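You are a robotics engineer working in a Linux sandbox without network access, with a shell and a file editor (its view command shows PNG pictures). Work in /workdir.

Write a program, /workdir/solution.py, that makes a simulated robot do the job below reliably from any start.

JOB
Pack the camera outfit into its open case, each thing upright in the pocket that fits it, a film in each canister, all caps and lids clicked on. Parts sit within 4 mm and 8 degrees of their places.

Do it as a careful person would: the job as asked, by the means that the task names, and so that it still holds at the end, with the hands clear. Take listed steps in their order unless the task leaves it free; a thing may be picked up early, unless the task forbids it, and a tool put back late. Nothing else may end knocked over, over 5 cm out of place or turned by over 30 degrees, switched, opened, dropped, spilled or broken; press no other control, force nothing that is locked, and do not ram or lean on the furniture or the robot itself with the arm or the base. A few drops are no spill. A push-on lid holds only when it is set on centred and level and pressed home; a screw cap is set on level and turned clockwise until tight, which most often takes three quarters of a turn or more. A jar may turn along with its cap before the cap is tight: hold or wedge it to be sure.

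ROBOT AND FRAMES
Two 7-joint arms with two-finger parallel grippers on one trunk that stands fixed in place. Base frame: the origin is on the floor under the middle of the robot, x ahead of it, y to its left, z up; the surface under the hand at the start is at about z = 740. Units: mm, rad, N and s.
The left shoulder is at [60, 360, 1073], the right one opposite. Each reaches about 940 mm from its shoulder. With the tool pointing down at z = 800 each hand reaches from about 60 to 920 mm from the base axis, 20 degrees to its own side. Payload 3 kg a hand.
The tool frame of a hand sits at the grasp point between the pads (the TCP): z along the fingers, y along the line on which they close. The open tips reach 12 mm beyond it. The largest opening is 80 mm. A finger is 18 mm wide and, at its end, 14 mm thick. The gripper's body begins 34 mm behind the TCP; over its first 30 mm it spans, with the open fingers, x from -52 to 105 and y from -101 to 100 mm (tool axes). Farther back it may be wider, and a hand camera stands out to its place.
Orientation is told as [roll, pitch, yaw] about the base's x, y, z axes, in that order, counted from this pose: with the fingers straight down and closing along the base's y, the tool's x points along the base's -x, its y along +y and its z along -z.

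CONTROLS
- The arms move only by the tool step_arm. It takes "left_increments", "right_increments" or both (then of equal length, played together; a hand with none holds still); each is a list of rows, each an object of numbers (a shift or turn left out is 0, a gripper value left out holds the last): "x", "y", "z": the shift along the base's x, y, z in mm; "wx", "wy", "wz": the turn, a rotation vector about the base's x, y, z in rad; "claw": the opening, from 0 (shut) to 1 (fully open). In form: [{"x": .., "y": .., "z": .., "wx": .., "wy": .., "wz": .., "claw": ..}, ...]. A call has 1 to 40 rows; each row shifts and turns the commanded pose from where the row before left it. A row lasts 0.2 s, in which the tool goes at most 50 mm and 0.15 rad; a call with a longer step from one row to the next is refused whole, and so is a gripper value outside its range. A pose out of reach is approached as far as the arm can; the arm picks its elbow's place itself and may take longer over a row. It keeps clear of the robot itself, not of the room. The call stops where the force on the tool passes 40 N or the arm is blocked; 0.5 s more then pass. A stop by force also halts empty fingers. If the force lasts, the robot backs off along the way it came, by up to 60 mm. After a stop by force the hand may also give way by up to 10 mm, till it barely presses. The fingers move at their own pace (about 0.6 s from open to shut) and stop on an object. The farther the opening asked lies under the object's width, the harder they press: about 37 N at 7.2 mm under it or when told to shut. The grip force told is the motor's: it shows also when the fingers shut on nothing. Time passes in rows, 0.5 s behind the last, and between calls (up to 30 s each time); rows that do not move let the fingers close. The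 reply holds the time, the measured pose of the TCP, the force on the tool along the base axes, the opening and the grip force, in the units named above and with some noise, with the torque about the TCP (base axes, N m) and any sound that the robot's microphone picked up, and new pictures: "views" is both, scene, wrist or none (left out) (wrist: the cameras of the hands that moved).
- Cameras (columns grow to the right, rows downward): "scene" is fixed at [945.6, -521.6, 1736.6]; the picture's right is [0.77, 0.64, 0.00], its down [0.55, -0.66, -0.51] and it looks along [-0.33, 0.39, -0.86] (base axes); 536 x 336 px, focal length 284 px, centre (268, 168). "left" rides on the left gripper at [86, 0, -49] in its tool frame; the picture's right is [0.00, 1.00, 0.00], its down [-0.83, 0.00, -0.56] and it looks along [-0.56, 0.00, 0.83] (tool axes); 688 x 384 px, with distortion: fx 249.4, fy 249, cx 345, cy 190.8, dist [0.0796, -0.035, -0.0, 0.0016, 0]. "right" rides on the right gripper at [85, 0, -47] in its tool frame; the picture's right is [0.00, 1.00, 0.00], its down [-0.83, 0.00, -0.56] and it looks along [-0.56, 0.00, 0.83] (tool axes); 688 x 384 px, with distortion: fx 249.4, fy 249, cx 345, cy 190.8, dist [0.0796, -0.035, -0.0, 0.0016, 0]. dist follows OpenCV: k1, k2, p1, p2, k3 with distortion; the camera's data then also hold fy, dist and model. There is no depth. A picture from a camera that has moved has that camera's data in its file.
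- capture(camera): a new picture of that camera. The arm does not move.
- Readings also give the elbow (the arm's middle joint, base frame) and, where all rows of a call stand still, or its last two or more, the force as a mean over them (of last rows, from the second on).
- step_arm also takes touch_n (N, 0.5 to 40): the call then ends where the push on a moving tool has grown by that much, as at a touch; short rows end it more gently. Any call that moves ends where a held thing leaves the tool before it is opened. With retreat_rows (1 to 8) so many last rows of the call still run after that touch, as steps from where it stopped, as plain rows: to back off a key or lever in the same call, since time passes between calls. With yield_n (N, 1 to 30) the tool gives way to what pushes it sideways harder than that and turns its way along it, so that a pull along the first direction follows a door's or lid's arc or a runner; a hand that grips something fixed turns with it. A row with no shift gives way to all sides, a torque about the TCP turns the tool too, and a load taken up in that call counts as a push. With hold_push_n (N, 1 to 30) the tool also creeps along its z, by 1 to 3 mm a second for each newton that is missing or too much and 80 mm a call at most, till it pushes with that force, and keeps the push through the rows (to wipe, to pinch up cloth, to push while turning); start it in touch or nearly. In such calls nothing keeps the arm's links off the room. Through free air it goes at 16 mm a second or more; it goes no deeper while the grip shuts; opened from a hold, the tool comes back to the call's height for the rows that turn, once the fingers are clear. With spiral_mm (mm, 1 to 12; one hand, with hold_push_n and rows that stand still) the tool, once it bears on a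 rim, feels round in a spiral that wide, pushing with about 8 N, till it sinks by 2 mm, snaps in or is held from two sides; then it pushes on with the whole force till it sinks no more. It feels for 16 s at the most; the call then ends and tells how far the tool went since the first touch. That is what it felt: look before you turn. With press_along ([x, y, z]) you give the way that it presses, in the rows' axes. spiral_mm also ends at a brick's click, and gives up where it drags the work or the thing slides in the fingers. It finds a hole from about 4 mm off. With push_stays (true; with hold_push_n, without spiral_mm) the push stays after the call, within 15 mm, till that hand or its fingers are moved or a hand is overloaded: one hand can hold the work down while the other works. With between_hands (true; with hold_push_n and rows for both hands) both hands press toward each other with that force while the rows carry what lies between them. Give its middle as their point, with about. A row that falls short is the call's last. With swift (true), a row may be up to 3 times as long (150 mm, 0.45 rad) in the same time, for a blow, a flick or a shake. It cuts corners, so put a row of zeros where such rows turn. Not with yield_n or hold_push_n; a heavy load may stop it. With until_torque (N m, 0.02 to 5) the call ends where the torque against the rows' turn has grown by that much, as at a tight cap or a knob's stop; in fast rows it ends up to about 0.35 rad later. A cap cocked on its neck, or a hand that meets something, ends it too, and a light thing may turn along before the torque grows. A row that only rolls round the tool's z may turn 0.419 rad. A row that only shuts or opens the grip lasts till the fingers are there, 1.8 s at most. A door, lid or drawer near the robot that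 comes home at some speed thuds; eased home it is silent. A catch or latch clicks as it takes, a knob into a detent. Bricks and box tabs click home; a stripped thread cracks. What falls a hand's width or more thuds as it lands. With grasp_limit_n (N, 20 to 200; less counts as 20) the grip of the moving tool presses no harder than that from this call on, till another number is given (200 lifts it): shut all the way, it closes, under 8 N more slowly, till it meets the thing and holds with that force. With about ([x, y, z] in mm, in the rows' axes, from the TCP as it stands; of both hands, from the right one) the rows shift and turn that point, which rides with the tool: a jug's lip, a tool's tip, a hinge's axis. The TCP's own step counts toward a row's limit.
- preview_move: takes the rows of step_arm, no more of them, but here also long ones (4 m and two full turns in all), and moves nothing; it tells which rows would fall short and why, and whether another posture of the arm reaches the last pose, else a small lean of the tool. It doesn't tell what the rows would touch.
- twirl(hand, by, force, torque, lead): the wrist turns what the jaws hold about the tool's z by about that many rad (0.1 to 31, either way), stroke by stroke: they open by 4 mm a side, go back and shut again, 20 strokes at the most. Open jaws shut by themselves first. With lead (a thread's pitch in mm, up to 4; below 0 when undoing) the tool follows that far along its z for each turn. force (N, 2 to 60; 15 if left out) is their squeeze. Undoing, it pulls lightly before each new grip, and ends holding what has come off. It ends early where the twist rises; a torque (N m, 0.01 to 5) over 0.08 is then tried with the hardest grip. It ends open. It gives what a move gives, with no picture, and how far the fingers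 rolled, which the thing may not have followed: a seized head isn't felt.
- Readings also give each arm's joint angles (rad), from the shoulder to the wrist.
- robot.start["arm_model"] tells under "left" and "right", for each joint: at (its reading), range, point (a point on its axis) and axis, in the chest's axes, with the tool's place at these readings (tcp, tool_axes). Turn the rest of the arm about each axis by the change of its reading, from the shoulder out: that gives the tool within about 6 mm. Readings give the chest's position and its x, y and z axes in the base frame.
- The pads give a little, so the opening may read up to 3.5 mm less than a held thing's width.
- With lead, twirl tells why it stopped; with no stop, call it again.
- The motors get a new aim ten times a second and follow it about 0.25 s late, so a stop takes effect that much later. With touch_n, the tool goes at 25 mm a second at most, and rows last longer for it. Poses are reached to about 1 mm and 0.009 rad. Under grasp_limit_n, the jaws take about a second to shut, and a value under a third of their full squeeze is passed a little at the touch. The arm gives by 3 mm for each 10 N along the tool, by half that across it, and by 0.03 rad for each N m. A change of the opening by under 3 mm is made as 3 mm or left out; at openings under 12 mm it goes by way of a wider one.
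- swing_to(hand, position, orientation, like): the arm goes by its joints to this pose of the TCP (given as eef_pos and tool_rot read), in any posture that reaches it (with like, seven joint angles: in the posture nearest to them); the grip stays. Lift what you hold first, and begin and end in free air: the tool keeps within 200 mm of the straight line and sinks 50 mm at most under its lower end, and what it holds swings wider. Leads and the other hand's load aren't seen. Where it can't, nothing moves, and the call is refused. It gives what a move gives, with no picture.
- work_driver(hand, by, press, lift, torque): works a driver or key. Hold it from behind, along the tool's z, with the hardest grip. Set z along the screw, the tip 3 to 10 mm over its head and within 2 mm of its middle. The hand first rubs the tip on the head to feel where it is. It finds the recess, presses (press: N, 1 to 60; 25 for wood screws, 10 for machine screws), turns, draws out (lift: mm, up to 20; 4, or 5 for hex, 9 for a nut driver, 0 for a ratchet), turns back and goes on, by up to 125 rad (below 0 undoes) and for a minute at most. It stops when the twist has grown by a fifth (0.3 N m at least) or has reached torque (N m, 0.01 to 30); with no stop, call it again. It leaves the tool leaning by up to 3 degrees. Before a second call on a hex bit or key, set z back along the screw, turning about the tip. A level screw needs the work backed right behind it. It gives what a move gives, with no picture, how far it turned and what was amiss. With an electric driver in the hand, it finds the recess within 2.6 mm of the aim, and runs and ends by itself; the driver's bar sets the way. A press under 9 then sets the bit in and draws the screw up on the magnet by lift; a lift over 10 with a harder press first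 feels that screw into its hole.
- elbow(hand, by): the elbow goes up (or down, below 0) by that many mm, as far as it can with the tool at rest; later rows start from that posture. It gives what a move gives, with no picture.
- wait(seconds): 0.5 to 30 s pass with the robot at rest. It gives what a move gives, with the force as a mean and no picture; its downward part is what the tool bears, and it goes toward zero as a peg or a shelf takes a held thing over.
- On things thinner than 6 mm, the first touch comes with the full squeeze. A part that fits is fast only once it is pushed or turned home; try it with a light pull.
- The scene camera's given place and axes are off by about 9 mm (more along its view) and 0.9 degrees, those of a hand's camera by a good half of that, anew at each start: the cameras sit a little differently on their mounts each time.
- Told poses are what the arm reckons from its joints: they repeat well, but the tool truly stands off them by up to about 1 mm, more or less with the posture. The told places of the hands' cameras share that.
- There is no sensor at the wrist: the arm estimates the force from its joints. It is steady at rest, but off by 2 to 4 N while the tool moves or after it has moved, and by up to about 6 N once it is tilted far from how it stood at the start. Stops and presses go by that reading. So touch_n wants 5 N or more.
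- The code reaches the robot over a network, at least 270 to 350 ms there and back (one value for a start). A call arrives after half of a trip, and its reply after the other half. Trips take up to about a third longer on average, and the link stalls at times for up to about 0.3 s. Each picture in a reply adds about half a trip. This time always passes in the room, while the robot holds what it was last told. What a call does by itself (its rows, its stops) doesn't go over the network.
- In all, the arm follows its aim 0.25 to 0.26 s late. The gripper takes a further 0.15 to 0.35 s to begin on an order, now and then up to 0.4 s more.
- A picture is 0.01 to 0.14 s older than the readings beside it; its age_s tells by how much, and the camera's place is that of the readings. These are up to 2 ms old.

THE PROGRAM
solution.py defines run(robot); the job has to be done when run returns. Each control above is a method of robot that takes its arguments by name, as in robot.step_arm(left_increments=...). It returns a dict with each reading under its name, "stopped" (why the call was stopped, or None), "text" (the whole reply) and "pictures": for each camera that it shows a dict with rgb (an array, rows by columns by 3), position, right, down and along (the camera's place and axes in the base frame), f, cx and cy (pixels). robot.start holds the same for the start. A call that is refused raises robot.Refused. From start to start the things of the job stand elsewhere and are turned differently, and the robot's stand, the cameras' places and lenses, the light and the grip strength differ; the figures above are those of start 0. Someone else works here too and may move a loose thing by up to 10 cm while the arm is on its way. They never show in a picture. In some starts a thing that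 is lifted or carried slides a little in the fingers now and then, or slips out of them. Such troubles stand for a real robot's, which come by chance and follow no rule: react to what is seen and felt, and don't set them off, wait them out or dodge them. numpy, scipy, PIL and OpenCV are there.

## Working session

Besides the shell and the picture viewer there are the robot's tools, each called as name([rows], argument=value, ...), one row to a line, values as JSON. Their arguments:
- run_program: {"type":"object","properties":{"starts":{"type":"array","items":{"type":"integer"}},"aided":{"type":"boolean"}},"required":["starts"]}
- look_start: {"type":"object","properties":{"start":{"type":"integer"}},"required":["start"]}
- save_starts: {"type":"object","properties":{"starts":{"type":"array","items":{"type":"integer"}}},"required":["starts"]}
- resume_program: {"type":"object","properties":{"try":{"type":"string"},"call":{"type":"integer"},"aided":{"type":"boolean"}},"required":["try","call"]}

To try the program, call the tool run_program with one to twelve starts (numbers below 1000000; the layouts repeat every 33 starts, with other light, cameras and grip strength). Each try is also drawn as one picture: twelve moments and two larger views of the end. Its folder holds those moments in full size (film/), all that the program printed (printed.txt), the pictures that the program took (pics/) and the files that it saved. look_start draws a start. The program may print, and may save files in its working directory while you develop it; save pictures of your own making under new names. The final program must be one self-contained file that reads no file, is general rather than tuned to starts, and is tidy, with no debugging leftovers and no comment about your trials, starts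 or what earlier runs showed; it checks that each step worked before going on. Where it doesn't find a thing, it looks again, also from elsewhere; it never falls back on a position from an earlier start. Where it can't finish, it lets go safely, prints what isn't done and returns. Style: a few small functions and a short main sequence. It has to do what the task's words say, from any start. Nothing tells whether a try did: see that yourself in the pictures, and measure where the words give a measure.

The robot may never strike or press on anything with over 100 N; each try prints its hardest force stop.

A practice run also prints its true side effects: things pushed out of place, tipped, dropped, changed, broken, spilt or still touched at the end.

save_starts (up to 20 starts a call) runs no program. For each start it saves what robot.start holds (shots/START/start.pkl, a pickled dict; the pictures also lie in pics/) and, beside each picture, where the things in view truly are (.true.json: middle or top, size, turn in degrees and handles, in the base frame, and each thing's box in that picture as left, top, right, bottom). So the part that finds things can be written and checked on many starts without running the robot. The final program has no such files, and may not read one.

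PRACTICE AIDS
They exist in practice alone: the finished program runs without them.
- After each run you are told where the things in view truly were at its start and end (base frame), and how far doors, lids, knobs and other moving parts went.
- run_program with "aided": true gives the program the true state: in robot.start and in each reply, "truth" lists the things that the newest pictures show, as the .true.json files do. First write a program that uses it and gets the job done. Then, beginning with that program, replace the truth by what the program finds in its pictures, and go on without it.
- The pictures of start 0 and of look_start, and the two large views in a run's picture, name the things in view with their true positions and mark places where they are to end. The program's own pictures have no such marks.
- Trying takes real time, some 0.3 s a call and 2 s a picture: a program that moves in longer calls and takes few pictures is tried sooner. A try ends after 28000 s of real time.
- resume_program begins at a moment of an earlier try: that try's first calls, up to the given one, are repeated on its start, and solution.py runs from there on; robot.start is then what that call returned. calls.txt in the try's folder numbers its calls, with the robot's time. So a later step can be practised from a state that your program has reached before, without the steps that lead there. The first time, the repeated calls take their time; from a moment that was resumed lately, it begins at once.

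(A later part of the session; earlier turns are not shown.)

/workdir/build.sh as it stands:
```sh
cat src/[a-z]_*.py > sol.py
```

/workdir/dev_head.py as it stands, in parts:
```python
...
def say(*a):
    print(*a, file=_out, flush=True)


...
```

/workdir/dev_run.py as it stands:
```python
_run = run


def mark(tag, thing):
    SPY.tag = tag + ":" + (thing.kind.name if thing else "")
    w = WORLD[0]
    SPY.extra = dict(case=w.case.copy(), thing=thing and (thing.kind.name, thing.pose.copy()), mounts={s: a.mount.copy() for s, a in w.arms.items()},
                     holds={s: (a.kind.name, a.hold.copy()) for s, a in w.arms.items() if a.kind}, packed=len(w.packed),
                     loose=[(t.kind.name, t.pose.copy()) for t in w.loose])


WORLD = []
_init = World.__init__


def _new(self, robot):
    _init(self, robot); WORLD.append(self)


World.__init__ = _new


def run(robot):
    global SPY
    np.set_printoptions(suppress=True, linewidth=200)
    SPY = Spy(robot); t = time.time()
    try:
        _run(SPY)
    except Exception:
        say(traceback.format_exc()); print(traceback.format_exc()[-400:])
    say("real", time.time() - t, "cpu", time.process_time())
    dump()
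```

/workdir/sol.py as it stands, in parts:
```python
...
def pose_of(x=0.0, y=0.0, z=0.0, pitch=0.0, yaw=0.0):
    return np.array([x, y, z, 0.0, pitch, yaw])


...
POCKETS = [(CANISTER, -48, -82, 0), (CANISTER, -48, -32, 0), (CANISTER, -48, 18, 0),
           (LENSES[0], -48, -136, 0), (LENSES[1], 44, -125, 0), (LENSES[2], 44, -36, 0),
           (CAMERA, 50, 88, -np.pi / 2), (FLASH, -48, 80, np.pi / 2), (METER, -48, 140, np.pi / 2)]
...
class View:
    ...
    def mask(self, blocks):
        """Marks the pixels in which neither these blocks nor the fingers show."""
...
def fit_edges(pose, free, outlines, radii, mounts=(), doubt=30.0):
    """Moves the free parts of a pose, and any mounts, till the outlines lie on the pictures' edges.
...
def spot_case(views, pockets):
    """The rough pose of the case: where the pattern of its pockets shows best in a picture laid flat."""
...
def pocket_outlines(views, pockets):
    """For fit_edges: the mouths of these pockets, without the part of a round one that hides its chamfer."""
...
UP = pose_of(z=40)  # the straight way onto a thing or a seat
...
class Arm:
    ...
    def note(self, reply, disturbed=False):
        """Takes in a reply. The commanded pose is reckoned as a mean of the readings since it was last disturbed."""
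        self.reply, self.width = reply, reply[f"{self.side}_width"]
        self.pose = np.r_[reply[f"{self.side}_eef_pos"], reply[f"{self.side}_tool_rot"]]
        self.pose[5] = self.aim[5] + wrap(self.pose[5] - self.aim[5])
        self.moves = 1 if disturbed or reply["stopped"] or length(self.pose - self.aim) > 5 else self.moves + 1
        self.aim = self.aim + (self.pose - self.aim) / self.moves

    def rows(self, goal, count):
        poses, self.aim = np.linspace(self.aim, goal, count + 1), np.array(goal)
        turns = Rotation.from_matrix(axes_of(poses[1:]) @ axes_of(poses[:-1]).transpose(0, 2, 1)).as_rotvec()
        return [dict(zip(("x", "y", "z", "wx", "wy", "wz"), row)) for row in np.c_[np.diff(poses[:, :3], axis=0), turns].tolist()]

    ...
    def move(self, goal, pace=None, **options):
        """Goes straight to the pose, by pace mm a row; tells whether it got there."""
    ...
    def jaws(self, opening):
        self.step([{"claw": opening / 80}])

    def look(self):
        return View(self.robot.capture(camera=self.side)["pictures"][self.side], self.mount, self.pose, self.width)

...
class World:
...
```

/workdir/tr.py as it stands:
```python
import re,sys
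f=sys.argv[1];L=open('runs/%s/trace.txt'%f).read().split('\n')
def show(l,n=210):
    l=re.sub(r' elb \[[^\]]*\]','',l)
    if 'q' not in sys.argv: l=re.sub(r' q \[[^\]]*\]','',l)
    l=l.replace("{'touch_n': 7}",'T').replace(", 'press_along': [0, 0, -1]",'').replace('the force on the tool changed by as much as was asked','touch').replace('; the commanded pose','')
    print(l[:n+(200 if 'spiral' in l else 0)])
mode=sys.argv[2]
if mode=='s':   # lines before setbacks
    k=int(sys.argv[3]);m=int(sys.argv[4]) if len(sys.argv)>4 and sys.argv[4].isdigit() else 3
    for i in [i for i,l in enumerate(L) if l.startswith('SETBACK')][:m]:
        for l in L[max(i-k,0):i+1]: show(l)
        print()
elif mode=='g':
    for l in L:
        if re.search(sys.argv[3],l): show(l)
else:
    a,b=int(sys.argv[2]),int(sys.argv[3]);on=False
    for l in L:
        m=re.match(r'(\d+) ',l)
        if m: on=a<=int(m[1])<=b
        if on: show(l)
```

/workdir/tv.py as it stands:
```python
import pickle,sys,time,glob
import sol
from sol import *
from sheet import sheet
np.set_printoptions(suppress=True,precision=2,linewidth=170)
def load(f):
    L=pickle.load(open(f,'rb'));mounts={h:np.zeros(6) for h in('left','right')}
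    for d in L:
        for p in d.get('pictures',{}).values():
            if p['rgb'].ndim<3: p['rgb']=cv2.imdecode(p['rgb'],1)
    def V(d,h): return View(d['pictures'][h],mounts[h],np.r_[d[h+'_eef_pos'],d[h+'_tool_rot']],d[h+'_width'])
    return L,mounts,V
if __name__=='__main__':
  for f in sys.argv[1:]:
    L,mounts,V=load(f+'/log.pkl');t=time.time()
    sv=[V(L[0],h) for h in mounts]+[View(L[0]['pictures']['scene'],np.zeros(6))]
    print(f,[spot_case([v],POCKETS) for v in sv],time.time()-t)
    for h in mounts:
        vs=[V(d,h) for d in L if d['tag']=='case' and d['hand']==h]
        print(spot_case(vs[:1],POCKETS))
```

```bash
cd /workdir && python - <<'E'
from ov import *
L,m,V=load('runs/014_start12/log.pkl')
for i in (103,104,105,108,109,113,114,129,len(L)-1):
    d=L[i];print(i,d['tag'],d[d['hand']+'_eef_pos'],[(t['name'][5:10],t['centre'],t.get('tilt')) for t in d['truth'] if t['name'] in('film roll','film canister','canister lid','camera case')])
E
python ov.py 014_start12:103,108,109,114 >/dev/null; cat runs/014_start12/printed.txt | tail -30 | cut -c1-300
```

```text
103 lifted:canister lid [859.4, -29.9, 1025.2] [('canis', [437.0, 122.0, 778.0], 0), ('roll', [439.0, 23.0, 779.0], 0), ('canis', [439.0, 24.0, 778.0], 0), ('roll', [437.0, 72.0, 779.0], 0), ('canis', [437.0, 73.0, 778.0], 0), ('roll', [437.0, 121.0, 779.0], 0), ('ter l', [437.0, 73.0, 804.0], 0)]
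104 lifted:canister lid [560.0, -349.3, 1025.2] [('canis', [437.0, 122.0, 778.0], 0), ('roll', [439.0, 23.0, 779.0], 0), ('canis', [439.0, 24.0, 778.0], 0), ('roll', [437.0, 72.0, 779.0], 0), ('canis', [437.0, 73.0, 778.0], 0), ('roll', [437.0, 121.0, 779.0], 0), ('ter l', [437.0, 73.0, 804.0], 0)]
105 hover:canister lid [828.5, -316.3, 793.4] [('canis', [437.0, 122.0, 778.0], 0), ('roll', [439.0, 23.0, 779.0], 0), ('canis', [439.0, 24.0, 778.0], 0), ('roll', [437.0, 72.0, 779.0], 0), ('canis', [437.0, 73.0, 778.0], 0), ('roll', [437.0, 121.0, 779.0], 0), ('ter l', [437.0, 73.0, 804.0], 0)]
108 seat:canister lid [437.9, 124.9, 896.9] [('canis', [437.0, 122.0, 778.0], 0), ('roll', [439.0, 23.0, 779.0], 0), ('canis', [439.0, 24.0, 778.0], 0), ('roll', [437.0, 72.0, 779.0], 0), ('canis', [437.0, 73.0, 778.0], 0), ('roll', [437.0, 121.0, 779.0], 0), ('ter l', [437.0, 73.0, 804.0], 0)]
109 seat:canister lid [437.3, 124.8, 852.0] [('canis', [437.0, 122.0, 778.0], 0), ('roll', [439.0, 23.0, 779.0], 0), ('canis', [439.0, 24.0, 778.0], 0), ('roll', [437.0, 72.0, 779.0], 0), ('canis', [437.0, 73.0, 778.0], 0), ('roll', [437.0, 121.0, 779.0], 0), ('ter l', [437.0, 73.0, 804.0], 0)]
113 seat:canister lid [437.1, 123.7, 898.3] [('canis', [437.0, 124.0, 778.0], 0), ('roll', [439.0, 23.0, 779.0], 0), ('canis', [439.0, 24.0, 778.0], 0), ('roll', [437.0, 72.0, 779.0], 0), ('canis', [437.0, 73.0, 778.0], 0), ('roll', [437.0, 122.0, 779.0], 0), ('ter l', [437.0, 73.0, 804.0], 0)]
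114 seat:canister lid [437.6, 123.0, 853.3] [('canis', [437.0, 124.0, 778.0], 0), ('roll', [439.0, 23.0, 779.0], 0), ('canis', [439.0, 24.0, 778.0], 0), ('roll', [437.0, 72.0, 779.0], 0), ('canis', [437.0, 73.0, 778.0], 0), ('roll', [437.0, 122.0, 779.0], 0), ('ter l', [437.0, 73.0, 804.0], 0)]
129 seat:canister lid [437.1, 122.7, 852.5] [('canis', [438.0, 123.0, 778.0], 0), ('roll', [439.0, 23.0, 779.0], 0), ('canis', [439.0, 24.0, 778.0], 0), ('roll', [437.0, 72.0, 779.0], 0), ('canis', [437.0, 73.0, 778.0], 0), ('roll', [437.0, 122.0, 779.0], 0), ('ter l', [437.0, 73.0, 804.0], 0)]
133 slide: [665.7, -137.4, 836.2] [('canis', [618.0, 56.0, 778.0], 0), ('roll', [619.0, -46.0, 779.0], 0), ('canis', [618.0, -45.0, 778.0], 0), ('roll', [617.0, 3.0, 779.0], 0), ('canis', [616.0, 4.0, 778.0], 0), ('roll', [617.0, 55.0, 779.0], 0), ('ter l', [616.0, 4.0, 804.0], 0)]
setback: the case is not where it was
setback: the case is not where it was
setback: the right hand did not get to [ 780. -204.  796.]
setback: the canister lid did not go home
setback: the canister lid did not go home
setback: the canister lid did not go home
setback: the canister lid did not go home
setback: the canister lid did not go home
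not packed: ['canister lid', 'short lens', 'small lens cap', 'medium lens', 'medium lens cap', 'long lens', 'large lens cap', 'camera', 'flash unit', 'light meter']
```

View /workdir/view/a.png

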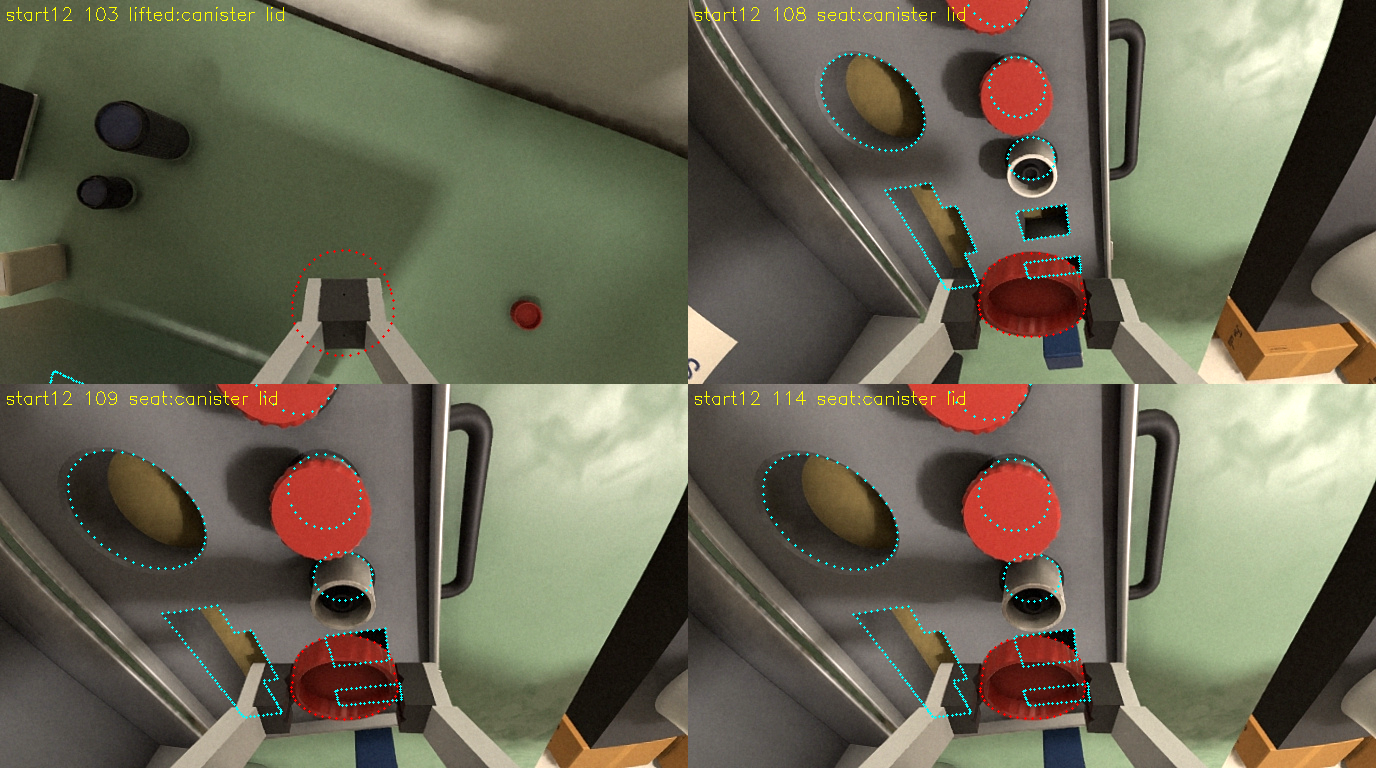

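```bash
cd /workdir && python - <<'E'
import re
def show(l,n=420):
    l=re.sub(r' elb \[[^\]]*\]','',l)
    l=re.sub(r' q \[[^\]]*\]','',l)
    print(l[:n])
L=open(f'runs/014_start12/trace.txt').read().split('\n')
i=[i for i,l in enumerate(L) if 'did not get to' in l][0]
for l in L[i-16:i+6]: show(l)
E
grep -l "left the\|leaves\|slip" runs/01*/trace.txt runs/01*/calls.txt; grep -h "stopped" runs/01[34]*/trace.txt | sed 's/.*stopped/stopped/' | sed 's/row [0-9]*//' | cut -c1-100 | sort | uniq -c | sort -rn | head -20; grep -h -o "heard[^']*" runs/01[34]*/trace.txt | sort | uniq -c
python - <<'E'
from ov import *
L,m,V=load('runs/014_start12/log.pkl')
for i in (0,92,93,94,95,96,97,98,99,100,101,102,103,104,105):
    d=L[i];print(i,d['tag'],d[d['hand']+'_eef_pos'],[(t['centre'],t.get('tilt')) for t in d['truth'] if t['name'] in('canister lid',)])
E
```

```text
ASIDE canister lid [ 896. -198.] [ 780. -204.] right 0.45 6.0
310 536.5 r 1  claw [437.7, 122.0, 857.0] [0.0, 0.007, 1.393] F [0.1, -0.3, -2.3] w 55.0  
311 541.8 r 12   [520.6, -339.5, 869.9] [-0.005, 0.448, 2.997] F [0.3, 0.7, -2.1] w 55.0  
312 544.7 r 10   [896.5, -198.7, 796.4] [-0.006, 0.443, 2.997] F [1.1, 0.7, -1.2] w 55.0  
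313 capture right log 93 hover:canister lid
seen [0.462 0.237 0.    0.    0.    0.   ] 0.82
314 546.2 r 1   [896.8, -198.8, 795.6] [-0.004, 0.449, 2.997] F [0.2, 0.6, -2.1] w 55.0  
315 549.0 r 10 {'touch_n': 7}  [896.3, -198.2, 755.6] [-0.004, 0.449, 2.997] F [0.9, 2.0, -2.0] w 55.0  
316 550.9 r 1  claw [896.3, -198.2, 755.7] [-0.004, 0.449, 2.997] F [0.9, 1.9, -1.9] w 37.5  
317 capture right log 94 shut:canister lid
318 553.1 r 5   [896.5, -198.5, 795.2] [-0.004, 0.449, 2.997] F [1.0, 1.5, -2.4] w 37.5  
319 capture right log 95 lifted:canister lid
held [-0.044  0.041  0.     0.    -0.     0.   ] 0.71
320 556.7 r 10   [819.2, -343.8, 869.4] [-0.003, 0.45, 2.997] F [-0.1, 0.3, -2.2] w 37.5  
321 558.0 r 1 {'hand': 'right', 'by': 200}  [819.5, -344.1, 869.7] [-0.002, 0.452, 2.999] F [1.2, 1.0, -2.3] w 37.5  
322 560.8 r 40   [809.0, -327.5, 862.2] [0.0, 0.45, 2.532] F [0.7, 0.2, -1.7] w 19.5 stopped in row 10 (right hand): the held thing left the tool; the commanded pose is now the measured one ['heard: thud']
SETBACK the right hand did not get to [ 780. -204.  796.]
323 562.6 r 5   [808.9, -327.1, 902.7] [-0.002, 0.45, 2.534] F [1.4, -1.0, -2.2] w 0.0  
324 567.3 r 19   [719.6, -287.0, 870.4] [0.004, 0.199, -0.003] F [1.3, 0.6, -1.6] w 0.0  
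325 569.7 r 8   [469.1, -150.1, 1024.9] [0.0, 0.199, 0.0] F [2.1, -0.9, -2.2] w 0.0  
326 capture right log 96 lifted:canister lid
327 573.1 r 7   [469.9, -449.3, 1025.4] [-0.002, 0.202, 0.0] F [1.2, 0.2, -1.8] w 0.0  
runs/014_start12/trace.txt
    853 stopped in  (left hand): the force on the tool changed by as much as was asked; the commanded pose n
     65 stopped in  (right hand): the force on the tool changed by as much as was asked; the commanded pose 
      5 stopped in  (right hand): it sank and bears again, or is held from two sides; the commanded pose is 
      4 stopped in  (right hand): the force on the tool passed its limit at 40 N (the readings are from afte
      2 stopped in  (left hand): the force on the tool passed its limit at 40 N (the readings are from after
      1 stopped in  (right hand): the held thing left the tool; the commanded pose is now the measured one [
      1 stopped in  (left hand): the force on the tool passed its limit at 44 N (the readings are from after
      1 stopped in  (left hand): it sank and bears again, or is held from two sides; the commanded pose is n
     31 heard: snap
      1 heard: thud
0 start [504.2, 195.4, 1040.7] [([347.0, -125.0, 745.0], 0)]
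92 after:film [437.8, 121.9, 857.2] [([437.0, 73.0, 804.0], 0)]
93 hover:canister lid [896.5, -198.7, 796.4] [([437.0, 73.0, 804.0], 0)]
94 shut:canister lid [896.3, -198.2, 755.7] [([437.0, 73.0, 804.0], 0)]
95 lifted:canister lid [896.5, -198.5, 795.2] [([437.0, 73.0, 804.0], 0)]
96 lifted:canister lid [469.1, -150.1, 1024.9] [([437.0, 73.0, 804.0], 0)]
97 lifted:canister lid [469.9, -449.3, 1025.4] [([437.0, 73.0, 804.0], 0)]
98 lifted:canister lid [690.4, -479.6, 1024.9] [([437.0, 73.0, 804.0], 0)]
99 lifted:canister lid [689.7, -231.5, 1025.3] [([437.0, 73.0, 804.0], 0)]
100 lifted:canister lid [750.0, -480.5, 1025.2] [([437.0, 73.0, 804.0], 0)]
101 lifted:canister lid [899.6, -499.7, 1026.0] [([437.0, 73.0, 804.0], 0)]
102 lifted:canister lid [899.5, -219.9, 1025.2] [([437.0, 73.0, 804.0], 0)]
103 lifted:canister lid [859.4, -29.9, 1025.2] [([437.0, 73.0, 804.0], 0)]
104 lifted:canister lid [560.0, -349.3, 1025.2] [([437.0, 73.0, 804.0], 0)]
105 hover:canister lid [828.5, -316.3, 793.4] [([437.0, 73.0, 804.0], 0)]
```

```bash
cd /workdir && python tr.py 014_start19 s 22 1 q | cut -c1-330 | grep -v capture; python tr.py 014_start23 s 12 1 q| cut -c1-330 | grep -v capture; python - <<'E'
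from ov import *
for r in ('014_start19','014_start23','014_start12'):
    L,m,V=load('runs/%s/log.pkl'%r)
    for i,d in enumerate(L[:60]):
        if d['tag'].startswith('slide') or i==0:
            print(r,i,d.get('n'),[(t['name'],t['centre'],t.get('yaw')) for t in d['truth'] if 'case' in t['name']], d.get('extra',{}).get('case'))
E
```

```text
held [ 0.81  -0.278  0.001 -0.     0.     0.   ] 0.57
128 251.7 l 5   [803.9, 418.7, 848.7] [0.002, -0.152, -0.396] F [2.2, -1.2, -5.1] w 58.0 q [-0.24, 0.82, 0.18, 1.47, -0.09, 0.73, -0.45]  
129 255.1 l 12 T  [805.1, 419.6, 809.2] [0.002, -0.152, -0.396] F [2.0, -1.1, -2.4] w 58.0 q [-0.23, 0.9, 0.17, 1.44, -0.1, 0.68, -0.45] stopped in row 12 (left hand): touch now l 
130 256.6 l 1  claw [805.1, 419.7, 809.3] [0.002, -0.152, -0.396] F [1.4, -1.5, 0.6] w 73.8 q [-0.23, 0.9, 0.17, 1.44, -0.1, 0.68, -0.45]  
131 258.4 l 5   [804.6, 419.5, 848.4] [0.0, -0.151, -0.396] F [0.5, -0.9, -0.7] w 73.8 q [-0.23, 0.83, 0.18, 1.46, -0.09, 0.73, -0.45]  
132 260.1 l 1  claw [804.7, 419.6, 848.6] [0.002, -0.152, -0.396] F [0.3, -1.0, -0.6] w 19.5 q [-0.23, 0.83, 0.18, 1.46, -0.09, 0.73, -0.45]  
133 261.7 l 3   [719.5, 368.2, 870.4] [0.002, -0.154, -0.396] F [-0.1, -2.3, -0.3] w 19.5 q [-0.22, 0.55, 0.2, 1.9, -0.08, 0.56, -0.38]  
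134 263.3 l 4   [599.7, 238.8, 836.3] [0.0, -0.004, 0.009] F [0.9, 0.0, -1.3] w 19.5 q [0.1, 0.4, 0.12, 2.21, -0.09, 0.53, 0.3]  
135 264.4 r 1  claw [489.3, -589.0, 1030.6] [-0.002, 0.003, 0.005] F [0.0, 0.1, 0.5] w 20.0 q [-0.18, -0.14, -0.3, 2.33, -0.05, 0.94, -0.45]  
136 268.4 r 12   [601.3, -105.6, 837.0] [0.0, 0.003, 0.003] F [0.3, -1.0, -0.9] w 20.0 q [0.34, 0.5, 0.09, 2.04, -0.08, 0.61, 0.49]  
track [0.511 0.3   0.307 0.    0.    0.006] 149 211
139 270.7 l 1   [600.0, 238.3, 835.8] [-0.002, 0.0, 0.003] F [1.4, -1.0, -0.4] w 19.5 q [0.09, 0.4, 0.12, 2.21, -0.09, 0.53, 0.29]  
140 273.5 l 10 T  [599.6, 238.5, 796.1] [-0.002, 0.0, 0.003] F [0.4, -0.6, 0.4] w 19.5 q [0.11, 0.5, 0.1, 2.19, -0.11, 0.46, 0.3]  
141 274.9 l 1  claw [599.4, 240.0, 795.9] [-0.002, 0.0, 0.005] F [0.5, 2.1, 0.8] w 3.9 q [0.11, 0.5, 0.1, 2.19, -0.11, 0.46, 0.3]  
142 276.7 r 1   [602.9, -103.9, 836.1] [0.0, 0.003, 0.014] F [0.0, -0.9, -0.4] w 20.0 q [0.34, 0.51, 0.1, 2.02, -0.08, 0.62, 0.48]  
143 279.8 r 11 T  [602.4, -104.2, 797.1] [-0.002, 0.003, 0.014] F [0.9, 1.0, 0.6] w 20.0 q [0.35, 0.59, 0.09, 2.01, -0.09, 0.55, 0.49]  
144 281.2 r 1  claw [602.6, -108.4, 796.9] [-0.005, 0.003, 0.007] F [-0.7, -7.4, 1.4] w 3.9 q [0.35, 0.59, 0.08, 2.02, -0.09, 0.55, 0.49]  
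145 282.5 l 7   [598.8, 247.2, 794.3] [0.004, 0.003, 0.007] F [-1.8, 6.0, 0.3] w 3.9 q [0.1, 0.5, 0.1, 2.2, -0.11, 0.46, 0.29] stopped in row 3 (right hand): the force on the tool passed its limit at 40 N (the 
145 282.5 r 7   [603.3, -101.0, 795.5] [-0.002, 0.009, 0.007] F [0.3, 6.7, -0.6] w 3.9 q [0.36, 0.6, 0.09, 2.0, -0.09, 0.56, 0.49] stopped in row 3 (right hand): the force on the tool passed its limit at 40 N (
SETBACK the case did not slide

track [ 0.508 -0.05   0.246  0.     0.    -0.001] 179 207
133 268.1 l 1   [659.0, 304.6, 834.8] [0.002, 0.0, -0.002] F [1.2, -0.1, -0.4] w 20.0 q [0.03, 0.51, 0.06, 2.02, -0.05, 0.61, 0.12]  
134 271.1 l 10 T  [659.3, 305.1, 794.9] [0.002, 0.0, -0.002] F [0.3, -1.1, 1.1] w 20.0 q [0.04, 0.6, 0.05, 2.0, -0.06, 0.54, 0.13]  
135 272.6 l 1  claw [659.3, 308.3, 794.9] [0.003, 0.0, 0.0] F [-0.5, 4.1, 0.6] w 4.0 q [0.04, 0.59, 0.05, 2.01, -0.06, 0.54, 0.13]  
136 273.7 r 1   [657.5, -37.7, 836.1] [0.0, 0.0, -0.007] F [-1.9, -0.7, 1.2] w 19.8 q [0.33, 0.7, 0.19, 1.68, -0.18, 0.77, 0.61]  
137 276.8 r 11 T  [657.5, -38.0, 796.3] [0.0, 0.0, -0.007] F [-0.9, -1.1, 0.8] w 19.8 q [0.34, 0.78, 0.18, 1.66, -0.19, 0.72, 0.61]  
138 278.2 r 1  claw [657.6, -40.5, 796.3] [-0.003, 0.002, -0.004] F [-3.9, -6.3, 1.1] w 4.0 q [0.34, 0.78, 0.18, 1.67, -0.19, 0.72, 0.61]  
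139 281.2 l 11   [559.8, 307.4, 793.0] [0.002, 0.0, -0.003] F [5.9, 3.8, 0.6] w 4.0 q [0.04, 0.41, 0.05, 2.37, -0.06, 0.36, 0.15]  
139 281.2 r 11   [557.2, -41.4, 792.1] [-0.002, 0.002, -0.007] F [0.5, -7.1, -1.9] w 4.0 q [0.38, 0.59, 0.18, 2.04, -0.2, 0.53, 0.71]  
140 282.8 l 8   [558.2, 325.1, 793.2] [-0.002, 0.002, -0.005] F [-1.5, 6.1, -0.1] w 4.0 q [0.01, 0.4, 0.05, 2.38, -0.05, 0.36, 0.1] stopped in row 4 (left hand): the force on the tool passed its limit at 40 N (
140 282.8 r 8   [556.2, -23.8, 792.0] [-0.002, 0.009, -0.007] F [0.6, 4.7, 1.2] w 4.0 q [0.4, 0.61, 0.18, 2.0, -0.19, 0.55, 0.73] stopped in row 4 (left hand): the force on the tool passed its limit at 40 N (th
SETBACK the case did not slide

014_start19 0 None [] None
014_start19 38 101 [] [657.79 135.15 741.49   0.     0.     0.  ]
014_start19 39 102 [] [657.79 135.15 741.49   0.     0.     0.  ]
014_start19 40 115 [] [657.79 135.15 741.49   0.     0.     0.  ]
014_start19 41 116 [] [657.79 135.15 741.49   0.     0.     0.  ]
014_start19 45 137 [] [601.21  66.49 739.69   0.     0.     0.  ]
014_start19 46 138 [] [601.21  66.49 739.69   0.     0.     0.  ]
014_start19 53 187 [] [601.12  73.99 740.     0.     0.     0.01]
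014_start19 54 188 [] [601.12  73.99 740.     0.     0.     0.01]
014_start23 0 None [] None
014_start23 44 131 [] [657.25 133.71 739.75   0.     0.    -0.  ]
014_start23 45 132 [] [657.25 133.71 739.75   0.     0.    -0.  ]
014_start23 52 180 [] [556.66 150.46 739.99   0.     0.    -0.  ]
014_start23 53 181 [] [556.66 150.46 739.99   0.     0.    -0.  ]
014_start23 54 190 [] [556.66 150.46 739.99   0.     0.    -0.  ]
014_start23 55 191 [] [556.66 150.46 739.99   0.     0.    -0.  ]
014_start23 56 200 [] [556.66 150.46 739.99   0.     0.    -0.  ]
014_start23 57 201 [] [556.66 150.46 739.99   0.     0.    -0.  ]
014_start23 58 210 [] [556.66 150.46 739.99   0.     0.    -0.  ]
014_start23 59 211 [] [556.66 150.46 739.99   0.     0.    -0.  ]
014_start12 0 None [] None
014_start12 36 86 [] [657.03  34.9  740.16   0.     0.    -0.  ]
014_start12 37 87 [] [657.03  34.9  740.16   0.     0.    -0.  ]
014_start12 38 100 [] [657.03  34.9  740.16   0.     0.    -0.  ]
014_start12 39 101 [] [657.03  34.9  740.16   0.     0.    -0.  ]
```

```bash
cd /workdir && ls runs/014_start23 runs/014_start23/film 2>/dev/null | head -30; python tr.py 014_start19 g "SLIDE|track|SETBACK|ASIDE" | head -24;  python tr.py 014_start19 100 118 | cut -c1-200 | grep -v capture; python tr.py 014_start19 186 206 | cut -c1-200 | grep -v capture; python ov.py 014_start23:44,45,52,53 >/dev/null
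```

```text
runs/014_start23:
calls.txt
film
film.png
log.pkl
pics
printed.txt
solution.py
trace.txt

runs/014_start23/film:
00_0s.png
01_29s.png
02_50s.png
03_72s.png
04_102s.png
05_145s.png
06_183s.png
07_217s.png
08_271s.png
09_337s.png
10_397s.png
11_469s.png
SLIDE ['long lens'] [-60. -70.] ['medium lens cap', 'canister lid']
ASIDE medium lens cap [438. 175.] [396. 180.] left 0.0 6.0
ASIDE canister lid [ 552. -117.] [ 492. -180.] right 0.0 6.0
track [-1.056  0.802 -1.408  0.     0.     0.006] 156 214
track [ 6.282 -0.664 -0.393  0.     0.    -0.002] 151 204
ASIDE long lens [882. 373.] [804. 420.] left -0.15 6.0
track [0.511 0.3   0.307 0.    0.    0.006] 149 211
SETBACK the case did not slide
SLIDE ['canister lid'] [-60.  70.] ['large lens cap', 'medium lens cap']
ASIDE large lens cap [407. -50.] [372. -60.] right 0.0 6.0
ASIDE medium lens cap [396. 180.] [420. 420.] left 0.0 6.0
track [ 0.046 -0.179 -0.002  0.     0.     0.002] 151 212
SETBACK the case did not slide
track [ 5.636 -0.761  1.697  0.     0.    -0.009] 124 137
track [ 0.206  0.223 -0.365  0.     0.    -0.003] 102 123
track [-0.366 -0.097  0.509  0.     0.    -0.004] 101 110
ASIDE canister lid [ 757. -103.] [ 708. -132.] right 0.8 6.0
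track [-0.722  0.549 -2.086  0.     0.     0.001] 88 103
SETBACK the medium lens is not where it was
track [-1.171  0.032  0.888  0.     0.     0.003] 61 86
track [ 1.213  0.273 -1.032  0.     0.    -0.002] 99 113
SETBACK the left hand has no way to [595. 230. 852.]
track [-0.243 -0.518 -0.034  0.     0.     0.001] 45 52
SETBACK the camera did not go home
100 206.5 l 9   [657.9, 306.4, 837.0] [0.005, 0.002, -0.002] F [-1.2, -1.2, -0.9] w 20.3  
track [-1.056  0.802 -1.408  0.     0.     0.006] 156 214
103 208.8 l 1   [655.8, 307.7, 836.2] [0.004, -0.002, 0.005] F [0.1, -1.6, -0.9] w 20.3  
104 211.8 l 11 T  [655.4, 308.1, 796.6] [0.004, -0.002, 0.005] F [0.6, -1.1, -0.3] w 20.3  
105 213.3 l 1  claw [655.5, 308.9, 796.8] [0.004, -0.002, 0.002] F [-1.0, 2.2, 0.4] w 3.9  
106 214.3 r 1   [658.4, -36.1, 836.0] [0.0, 0.001, 0.007] F [0.5, -0.2, -0.6] w 19.8  
107 217.1 r 10 T  [657.7, -36.5, 795.5] [0.0, 0.001, 0.007] F [0.3, 0.4, 0.2] w 19.8  
108 218.5 r 1  claw [658.1, -39.4, 795.7] [-0.002, 0.002, 0.002] F [-0.8, -4.7, 0.6] w 3.9  
109 220.8 l 7   [595.1, 308.7, 792.8] [0.004, 0.003, 0.002] F [2.3, 1.3, -1.6] w 3.9  
109 220.8 r 7   [598.6, -39.0, 793.1] [-0.002, 0.004, 0.0] F [6.0, -1.9, -0.3] w 3.9  
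110 223.2 l 8   [593.7, 240.1, 791.9] [0.005, 0.012, 0.004] F [-2.5, 4.3, -2.5] w 3.9  
110 223.2 r 8   [597.6, -108.1, 793.1] [0.0, 0.007, 0.003] F [0.9, -0.7, -0.8] w 3.9  
111 224.8 l 1  claw [593.5, 239.7, 791.8] [0.005, 0.01, 0.005] F [0.4, -1.5, 0.3] w 20.0  
112 226.5 l 4   [595.1, 236.7, 836.7] [0.0, 0.0, 0.003] F [0.0, -0.5, -0.8] w 20.0  
113 228.3 r 1  claw [597.6, -108.4, 793.3] [0.0, 0.002, 0.005] F [1.2, 1.8, -0.1] w 20.0  
114 229.9 r 4   [597.6, -108.1, 833.6] [0.0, 0.003, 0.005] F [1.0, 1.5, -1.2] w 20.0  
track [ 6.282 -0.664 -0.393  0.     0.    -0.002] 151 204
ASIDE long lens [882. 373.] [804. 420.] left -0.15 6.0
117 235.1 r 12   [489.1, -589.4, 1030.8] [0.002, 0.002, 0.005] F [0.7, 1.0, -0.2] w 20.0  
118 236.7 l 1  claw [595.1, 236.8, 836.7] [0.0, 0.0, 0.003] F [0.3, -0.1, -0.5] w 73.6  
186 363.0 r 13   [602.3, -97.7, 836.6] [-0.009, 0.005, 0.011] F [-0.2, -0.2, -0.8] w 20.3  ['stops so far: 1, the hardest at 40 N']
track [ 0.046 -0.179 -0.002  0.     0.     0.002] 151 212
189 366.0 l 1   [599.3, 245.6, 835.6] [-0.003, -0.002, 0.011] F [0.4, -1.3, -0.6] w 19.8  ['stops so far: 1, the hardest at 40 N']
190 368.8 l 10 T  [599.2, 246.1, 795.8] [-0.003, 0.0, 0.011] F [0.0, -0.1, 0.3] w 19.8  ['stops so far: 1, the hardest at 40 N']
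191 370.2 l 1  claw [599.1, 247.0, 795.9] [-0.002, 0.0, 0.009] F [0.0, 1.7, -0.1] w 3.9  ['stops so far: 1, the hardest at 40 N']
192 371.2 r 1   [603.5, -99.1, 836.9] [-0.007, 0.002, 0.011] F [0.2, 0.7, -0.6] w 20.3  ['stops so far: 1, the hardest at 40 N']
193 374.3 r 11 T  [603.9, -98.5, 797.4] [-0.005, 0.002, 0.011] F [0.9, 0.9, -0.7] w 20.3  ['stops so far: 1, the hardest at 40 N']
194 375.7 r 1  claw [604.3, -101.4, 797.3] [-0.007, 0.004, 0.009] F [2.0, -4.1, -0.2] w 3.9  ['stops so far: 1, the hardest at 40 N']
195 377.9 l 7   [537.4, 247.1, 791.9] [0.0, 0.004, 0.009] F [1.9, 3.1, -4.4] w 3.9  ['stops so far: 1, the hardest at 40 N']
195 377.9 r 7   [543.1, -101.2, 793.2] [-0.005, 0.007, 0.009] F [3.3, -3.6, -2.3] w 3.9  ['stops so far: 1, the hardest at 40 N']
196 379.9 l 8   [538.1, 287.9, 791.8] [0.0, 0.007, 0.002] F [-3.1, 3.3, -0.4] w 3.9 stopped in row 6 (right hand): the force on the tool passed its limit at 40 N (the readings are from after the ['sto
196 379.9 r 8   [542.0, -60.1, 793.2] [0.0, 0.009, 0.002] F [-1.6, 3.5, -1.7] w 3.9 stopped in row 6 (right hand): the force on the tool passed its limit at 40 N (the readings are from after the ['sto
SETBACK the case did not slide
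197 382.2 l 1  claw [538.2, 288.0, 791.9] [0.0, 0.007, 0.002] F [-0.1, -1.6, -0.6] w 13.0  ['stops so far: 2, the hardest at 40 N']
198 384.1 l 5   [538.6, 285.3, 831.9] [0.0, 0.007, 0.002] F [0.8, -1.1, -0.8] w 13.0  ['stops so far: 2, the hardest at 40 N']
199 385.9 r 1  claw [542.0, -60.0, 793.3] [-0.002, 0.009, 0.002] F [0.3, 0.1, -1.7] w 13.0  ['stops so far: 2, the hardest at 40 N']
200 387.7 r 5   [542.4, -62.9, 832.7] [-0.002, 0.009, 0.002] F [-0.5, 0.4, -0.4] w 13.0  ['stops so far: 2, the hardest at 40 N']
PACK canister [ 818. -327.] right [46.  0.  0.  0.] 6.0 6.0
201 392.0 l 9   [491.0, 588.4, 1029.1] [0.002, 0.002, 0.0] F [0.1, -1.0, 0.4] w 13.0  ['stops so far: 2, the hardest at 40 N']
202 393.5 r 1  claw [542.4, -62.7, 832.7] [-0.002, 0.009, 0.002] F [-0.1, 0.9, -1.4] w 48.9  ['stops so far: 2, the hardest at 40 N']
203 396.7 r 8   [768.7, -326.2, 846.2] [-0.002, 0.0, 0.598] F [-0.3, 0.8, 0.0] w 48.9  ['stops so far: 2, the hardest at 40 N']
204 398.7 r 2   [817.8, -327.5, 825.9] [-0.002, 0.0, 0.598] F [-0.6, 0.2, 0.7] w 48.9  ['stops so far: 2, the hardest at 40 N']
seen [0.611 0.299 0.    0.    0.    0.   ] 0.68
206 400.2 r 1   [818.8, -327.2, 825.9] [-0.002, 0.0, 0.598] F [-0.4, 0.1, 0.4] w 48.9  ['stops so far: 2, the hardest at 40 N']
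```

View /workdir/view/a.png

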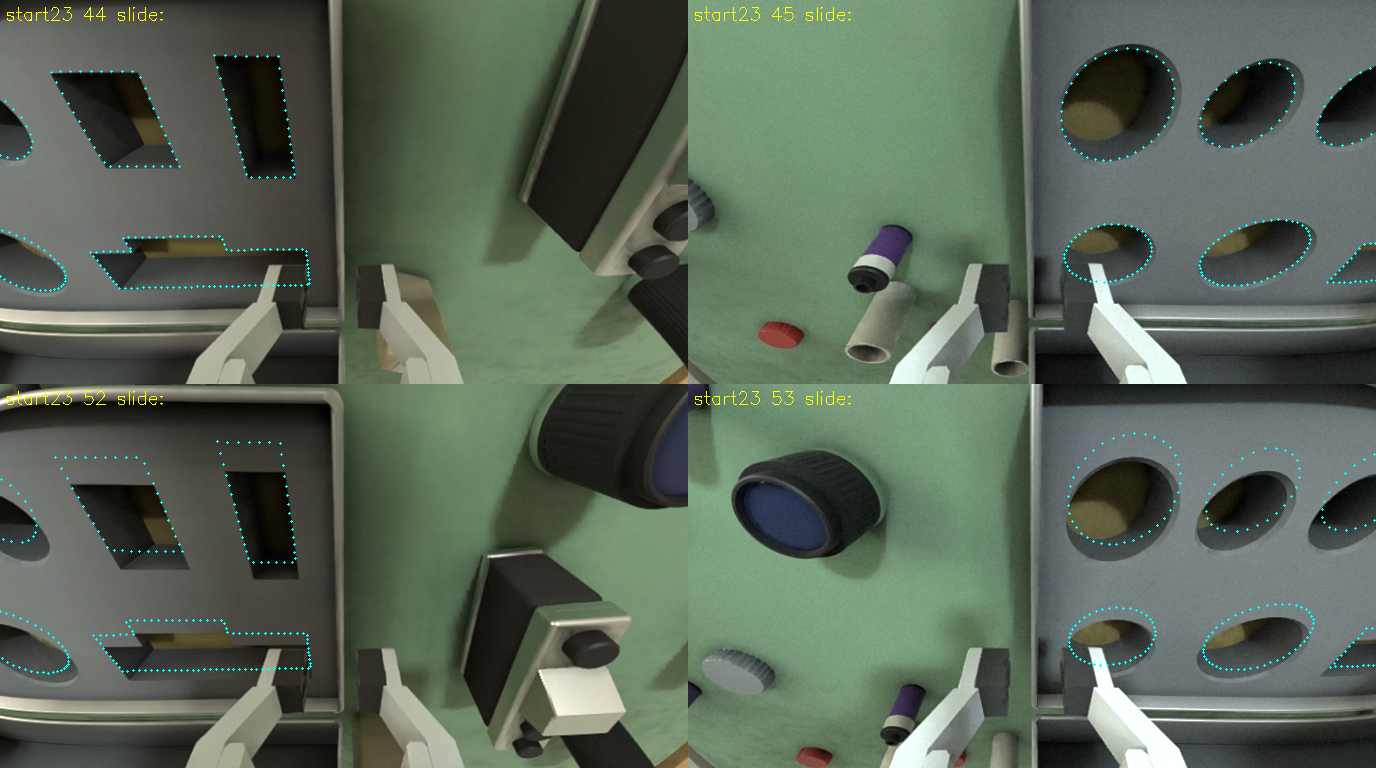

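```bash
cd /workdir && sed -n 136,141p runs/014_start23/calls.txt | cut -c1-200; python - <<'E'
import pickle
L=pickle.load(open('runs/014_start23/log.pkl','rb'));e=L[52]['extra'];print(repr(e['mounts']),e['case'])
E
cat > exp1.py <<'E'


def _run(robot):
    world = World(robot); arms = list(world.arms.values())
    def both(shift, count, who=arms, **k):
        reply = robot.step_arm(**{f"{a.side}_increments": a.rows(a.aim + shift, count) for a in who}, **k)
        for a in arms: a.note(reply)
    def where():
        views = [a.look().mask([]) for a in arms]
        world.case = spot_case(views, POCKETS)[1] if world.case is None else world.case
        world.case, agree, vis = fit_edges(world.case, [0, 1, 2, 5], pocket_outlines(views, POCKETS), [20, 14, 9, 7, 5, 3, 2])
        say("CASE", world.case.round(3), agree, vis, "mid", ((arms[0].pose + arms[1].pose) / 2).round(1)[:3])
    world.case = pose_of(657.8, 133.7, 740)
    for a in arms: a.mount[:] = MOUNTS[a.side]
    where()
    for dz in (3, 3, 3, -3, -3, -3):
        both(pose_of(z=dz), 2)
    say("x slow")
    for _ in range(2):
        both(pose_of(x=-25), 8); world.case[0] -= 25
    where()
    say("x lifted")
    both(pose_of(z=6), 2)
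    both(pose_of(x=-50), 8); world.case[0] -= 50
    where()
    say("y lifted")
    both(pose_of(y=40), 8); world.case[1] += 40
    where()
    both(pose_of(y=-40), 8); world.case[1] -= 40
    both(pose_of(z=-6), 2)
    say("y slow")
    both(pose_of(y=40), 14); world.case[1] += 40
    where()
    say("one hand")
    arms[1].jaws(20); arms[1].move(arms[1].pose + UP)
    both(pose_of(y=-30), 6, arms[:1]); world.case[1] -= 30
    where()
    both(pose_of(y=30), 6, arms[:1]); world.case[1] += 30
    where()
E
python - <<'E'
import pickle
L=pickle.load(open('/workdir/runs/014_start23/log.pkl','rb'));e=L[52]['extra']
open('/workdir/exp1.py','a').write('\nMOUNTS=%r\n'%{k:v.tolist() for k,v in e['mounts'].items()})
E
sh build.sh; cat sol.py dev_head.py dev_run.py exp1.py > solution.py
```

```text
136 273.7 s step_arm
137 276.8 s step_arm
138 278.2 s step_arm
139 281.2 s step_arm
140 282.8 s step_arm
141 285.4 s step_arm
{'left': array([ 5.80568978,  2.11020724, -5.82704456, -0.26755734,  0.26103466,
        0.33933438]), 'right': array([-0.72362039,  2.82356853, -0.22775178, -0.4164601 ,  0.28025366,
        0.78508756])} [ 5.56655736e+02  1.50462760e+02  7.39991787e+02  0.00000000e+00
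  0.00000000e+00 -4.72643800e-03]
```

resume_program(try="014_start23", call=138, aided=true)

```text
start 23: the program ran to its end; ended at 322 s after 32 calls; force stops 0; side effects: outfit case is still touched; picture: runs/015_start23/film.png
truly, at the start (base frame, mm): film camera middle [608.0, 442.0, 783.0], turned -139.0 degrees; light meter middle [771.0, 362.0, 776.0], turned -20.0 degrees; flash unit middle [612.0, 639.0, 781.0], turned 172.0 degrees; short lens middle [452.0, 219.0, 762.0], turned 159.0 degrees; medium lens middle [479.0, 447.0, 770.0], turned 114.0 degrees; long lens middle [770.0, 593.0, 784.0], turned -49.0 degrees; film canister middle [823.0, -58.0, 766.0], turned 128.0 degrees; film roll middle [463.0, -189.0, 763.0], turned 171.0 degrees; film canister middle [791.0, -166.0, 766.0], turned -50.0 degrees; film roll middle [712.0, -375.0, 763.0], turned -124.0 degrees; film canister middle [405.0, -310.0, 766.0], turned -12.0 degrees; film roll middle [717.0, -146.0, 763.0], turned 18.0 degrees; small lens cap middle [515.0, -275.0, 746.0], turned -150.0 degrees; medium lens cap middle [676.0, -289.0, 746.0], turned -74.0 degrees; large lens cap middle [466.0, -45.0, 746.0], turned 133.0 degrees; canister lid middle [861.0, -133.0, 745.0], turned -136.0 degrees
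truly, at the end (base frame, mm): film camera middle [612.0, 450.0, 783.0], turned -174.0 degrees; light meter middle [771.0, 362.0, 776.0], turned -20.0 degrees; flash unit middle [612.0, 639.0, 781.0], turned 172.0 degrees; short lens middle [372.0, 38.0, 762.0], turned 125.0 degrees; medium lens middle [479.0, 447.0, 770.0], turned 114.0 degrees; long lens middle [770.0, 593.0, 784.0], turned -49.0 degrees; film canister middle [822.0, -59.0, 767.0], turned 129.0 degrees; film roll middle [463.0, -189.0, 763.0], turned 171.0 degrees; film canister middle [791.0, -166.0, 766.0], turned -50.0 degrees; film roll middle [712.0, -375.0, 763.0], turned -124.0 degrees; film canister middle [405.0, -310.0, 766.0], turned -12.0 degrees; film roll middle [717.0, -146.0, 763.0], turned 18.0 degrees; small lens cap middle [515.0, -275.0, 746.0], turned -150.0 degrees; medium lens cap middle [676.0, -289.0, 746.0], turned -74.0 degrees; large lens cap middle [421.0, -106.0, 746.0], turned 133.0 degrees; canister lid middle [861.0, -133.0, 745.0], turned -136.0 degrees
```

```bash
cd /workdir && python tr.py 015_start23 0 100 | grep -v capture | cut -c1-150
```

```text
CASE [657.827 133.152 740.095   0.      0.     -0.007] 165 203 mid [658.4 133.9 795.8]
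3 280.9 l 2   [659.1, 308.1, 795.1] [0.004, 0.002, 0.0] F [2.2, 4.3, -5.4] w 4.0  
3 280.9 r 2   [657.6, -40.3, 796.5] [-0.003, 0.002, -0.003] F [-0.6, -3.8, -5.3] w 4.0  
4 282.2 l 2   [657.6, 307.5, 795.6] [0.004, 0.008, 0.0] F [1.1, 3.2, -11.3] w 4.0  
4 282.2 r 2   [656.6, -41.2, 797.1] [-0.005, 0.007, -0.003] F [-0.1, -5.9, -7.7] w 4.0  
5 283.5 l 2   [657.8, 307.6, 798.0] [0.002, 0.014, -0.002] F [0.9, 1.9, -10.8] w 4.0  
5 283.5 r 2   [655.5, -41.3, 799.1] [-0.006, 0.014, -0.005] F [0.4, -5.0, -9.7] w 4.0  
6 284.8 l 2   [657.6, 307.6, 797.0] [0.003, 0.005, -0.002] F [-0.8, 3.0, -7.7] w 4.0  
6 284.8 r 2   [655.4, -41.3, 798.9] [-0.005, 0.007, -0.005] F [-4.4, -6.9, -4.9] w 4.0  
7 286.1 l 2   [657.5, 307.7, 795.9] [0.002, 0.0, -0.004] F [-1.6, 4.0, -4.4] w 4.0  
7 286.1 r 2   [655.0, -40.9, 797.3] [-0.005, 0.002, -0.005] F [-8.5, -7.6, -0.8] w 4.0  
8 287.4 l 2   [657.7, 307.8, 795.2] [0.003, 0.002, -0.002] F [-2.8, 3.7, 0.2] w 4.0  
8 287.4 r 2   [655.5, -41.1, 796.7] [-0.005, 0.004, -0.005] F [-8.4, -9.6, 4.1] w 4.0  
x slow
9 289.9 l 8   [636.9, 307.4, 794.7] [0.002, -0.004, 0.0] F [6.8, 3.1, -2.8] w 4.0  
9 289.9 r 8   [635.1, -41.3, 796.1] [-0.003, -0.002, -0.005] F [4.9, -5.8, 0.6] w 4.0  
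10 292.3 l 8   [610.3, 307.7, 794.4] [0.002, -0.002, 0.0] F [4.7, 3.4, -0.5] w 4.0  
10 292.3 r 8   [609.8, -41.3, 796.1] [-0.003, -0.002, -0.003] F [3.6, -5.7, -0.1] w 4.0  
CASE [611.312 132.774 739.961   0.      0.     -0.004] 165 203 mid [610.  133.2 795.2]
x lifted
13 295.0 l 2   [608.0, 307.5, 795.3] [0.002, 0.01, 0.0] F [2.1, 3.7, -10.3] w 4.0  
13 295.0 r 2   [606.9, -41.2, 796.9] [-0.005, 0.011, -0.003] F [-1.0, -5.8, -8.5] w 4.0  
14 297.5 l 8   [558.7, 307.2, 796.0] [0.002, 0.009, -0.002] F [2.8, 3.8, -9.7] w 4.0  
14 297.5 r 8   [556.8, -41.5, 797.8] [-0.007, 0.009, -0.005] F [0.2, -6.4, -8.7] w 4.0  
CASE [559.16  132.559 741.443   0.      0.     -0.005] 89 206 mid [557.8 132.8 796.9]
y lifted
17 301.4 l 8   [558.5, 346.5, 796.6] [0.002, 0.005, -0.002] F [2.2, 1.4, -10.7] w 4.0  
17 301.4 r 8   [557.1, -2.1, 797.6] [-0.007, 0.009, -0.005] F [-1.8, -9.5, -5.7] w 4.0  
CASE [559.325 172.315 741.039   0.      0.     -0.004] 76 207 mid [557.8 172.2 797.1]
20 305.4 l 8   [558.5, 308.4, 796.8] [0.002, 0.009, -0.001] F [-1.2, 7.7, -6.6] w 4.0  
20 305.4 r 8   [556.6, -40.3, 798.5] [-0.005, 0.007, -0.005] F [-3.5, -5.0, -5.9] w 4.0  
21 306.6 l 2   [557.3, 308.3, 794.6] [0.003, 0.0, 0.0] F [-4.5, 8.3, 2.0] w 4.0  
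21 306.6 r 2   [556.1, -40.6, 796.0] [-0.004, 0.0, -0.003] F [-7.8, -8.9, 2.6] w 4.0  
y slow
22 310.3 l 14   [559.7, 345.8, 794.0] [0.002, 0.002, -0.005] F [-0.6, 1.7, -2.8] w 4.0  
22 310.3 r 14   [557.6, -2.9, 793.7] [-0.005, 0.007, -0.007] F [-4.7, -12.4, -1.2] w 4.0  
CASE [559.163 171.237 740.009   0.      0.     -0.01 ] 165 201 mid [558.7 171.5 793.8]
one hand
25 314.0 r 1  claw [557.6, -2.8, 793.7] [-0.005, 0.007, -0.007] F [-1.5, -0.5, 1.2] w 19.8  
26 315.1 r 1   [559.2, 1.4, 835.2] [-0.005, 0.005, -0.007] F [-1.4, -0.8, -0.8] w 19.8  
27 317.2 l 6   [559.3, 319.8, 793.0] [0.002, 0.0, 0.007] F [-2.7, 8.2, -1.5] w 4.0  
CASE [560.264 144.595 739.965   0.      0.      0.004] 255 299 mid [559.  160.8 814.4]
30 320.8 l 6   [559.7, 341.2, 793.4] [0.0, 0.0, -0.009] F [-2.1, -10.4, -2.3] w 4.0  
CASE [558.07  166.504 739.879   0.      0.     -0.015] 214 269 mid [559.2 171.5 814.6]
real 78.78925013542175 cpu 3.326063181
```

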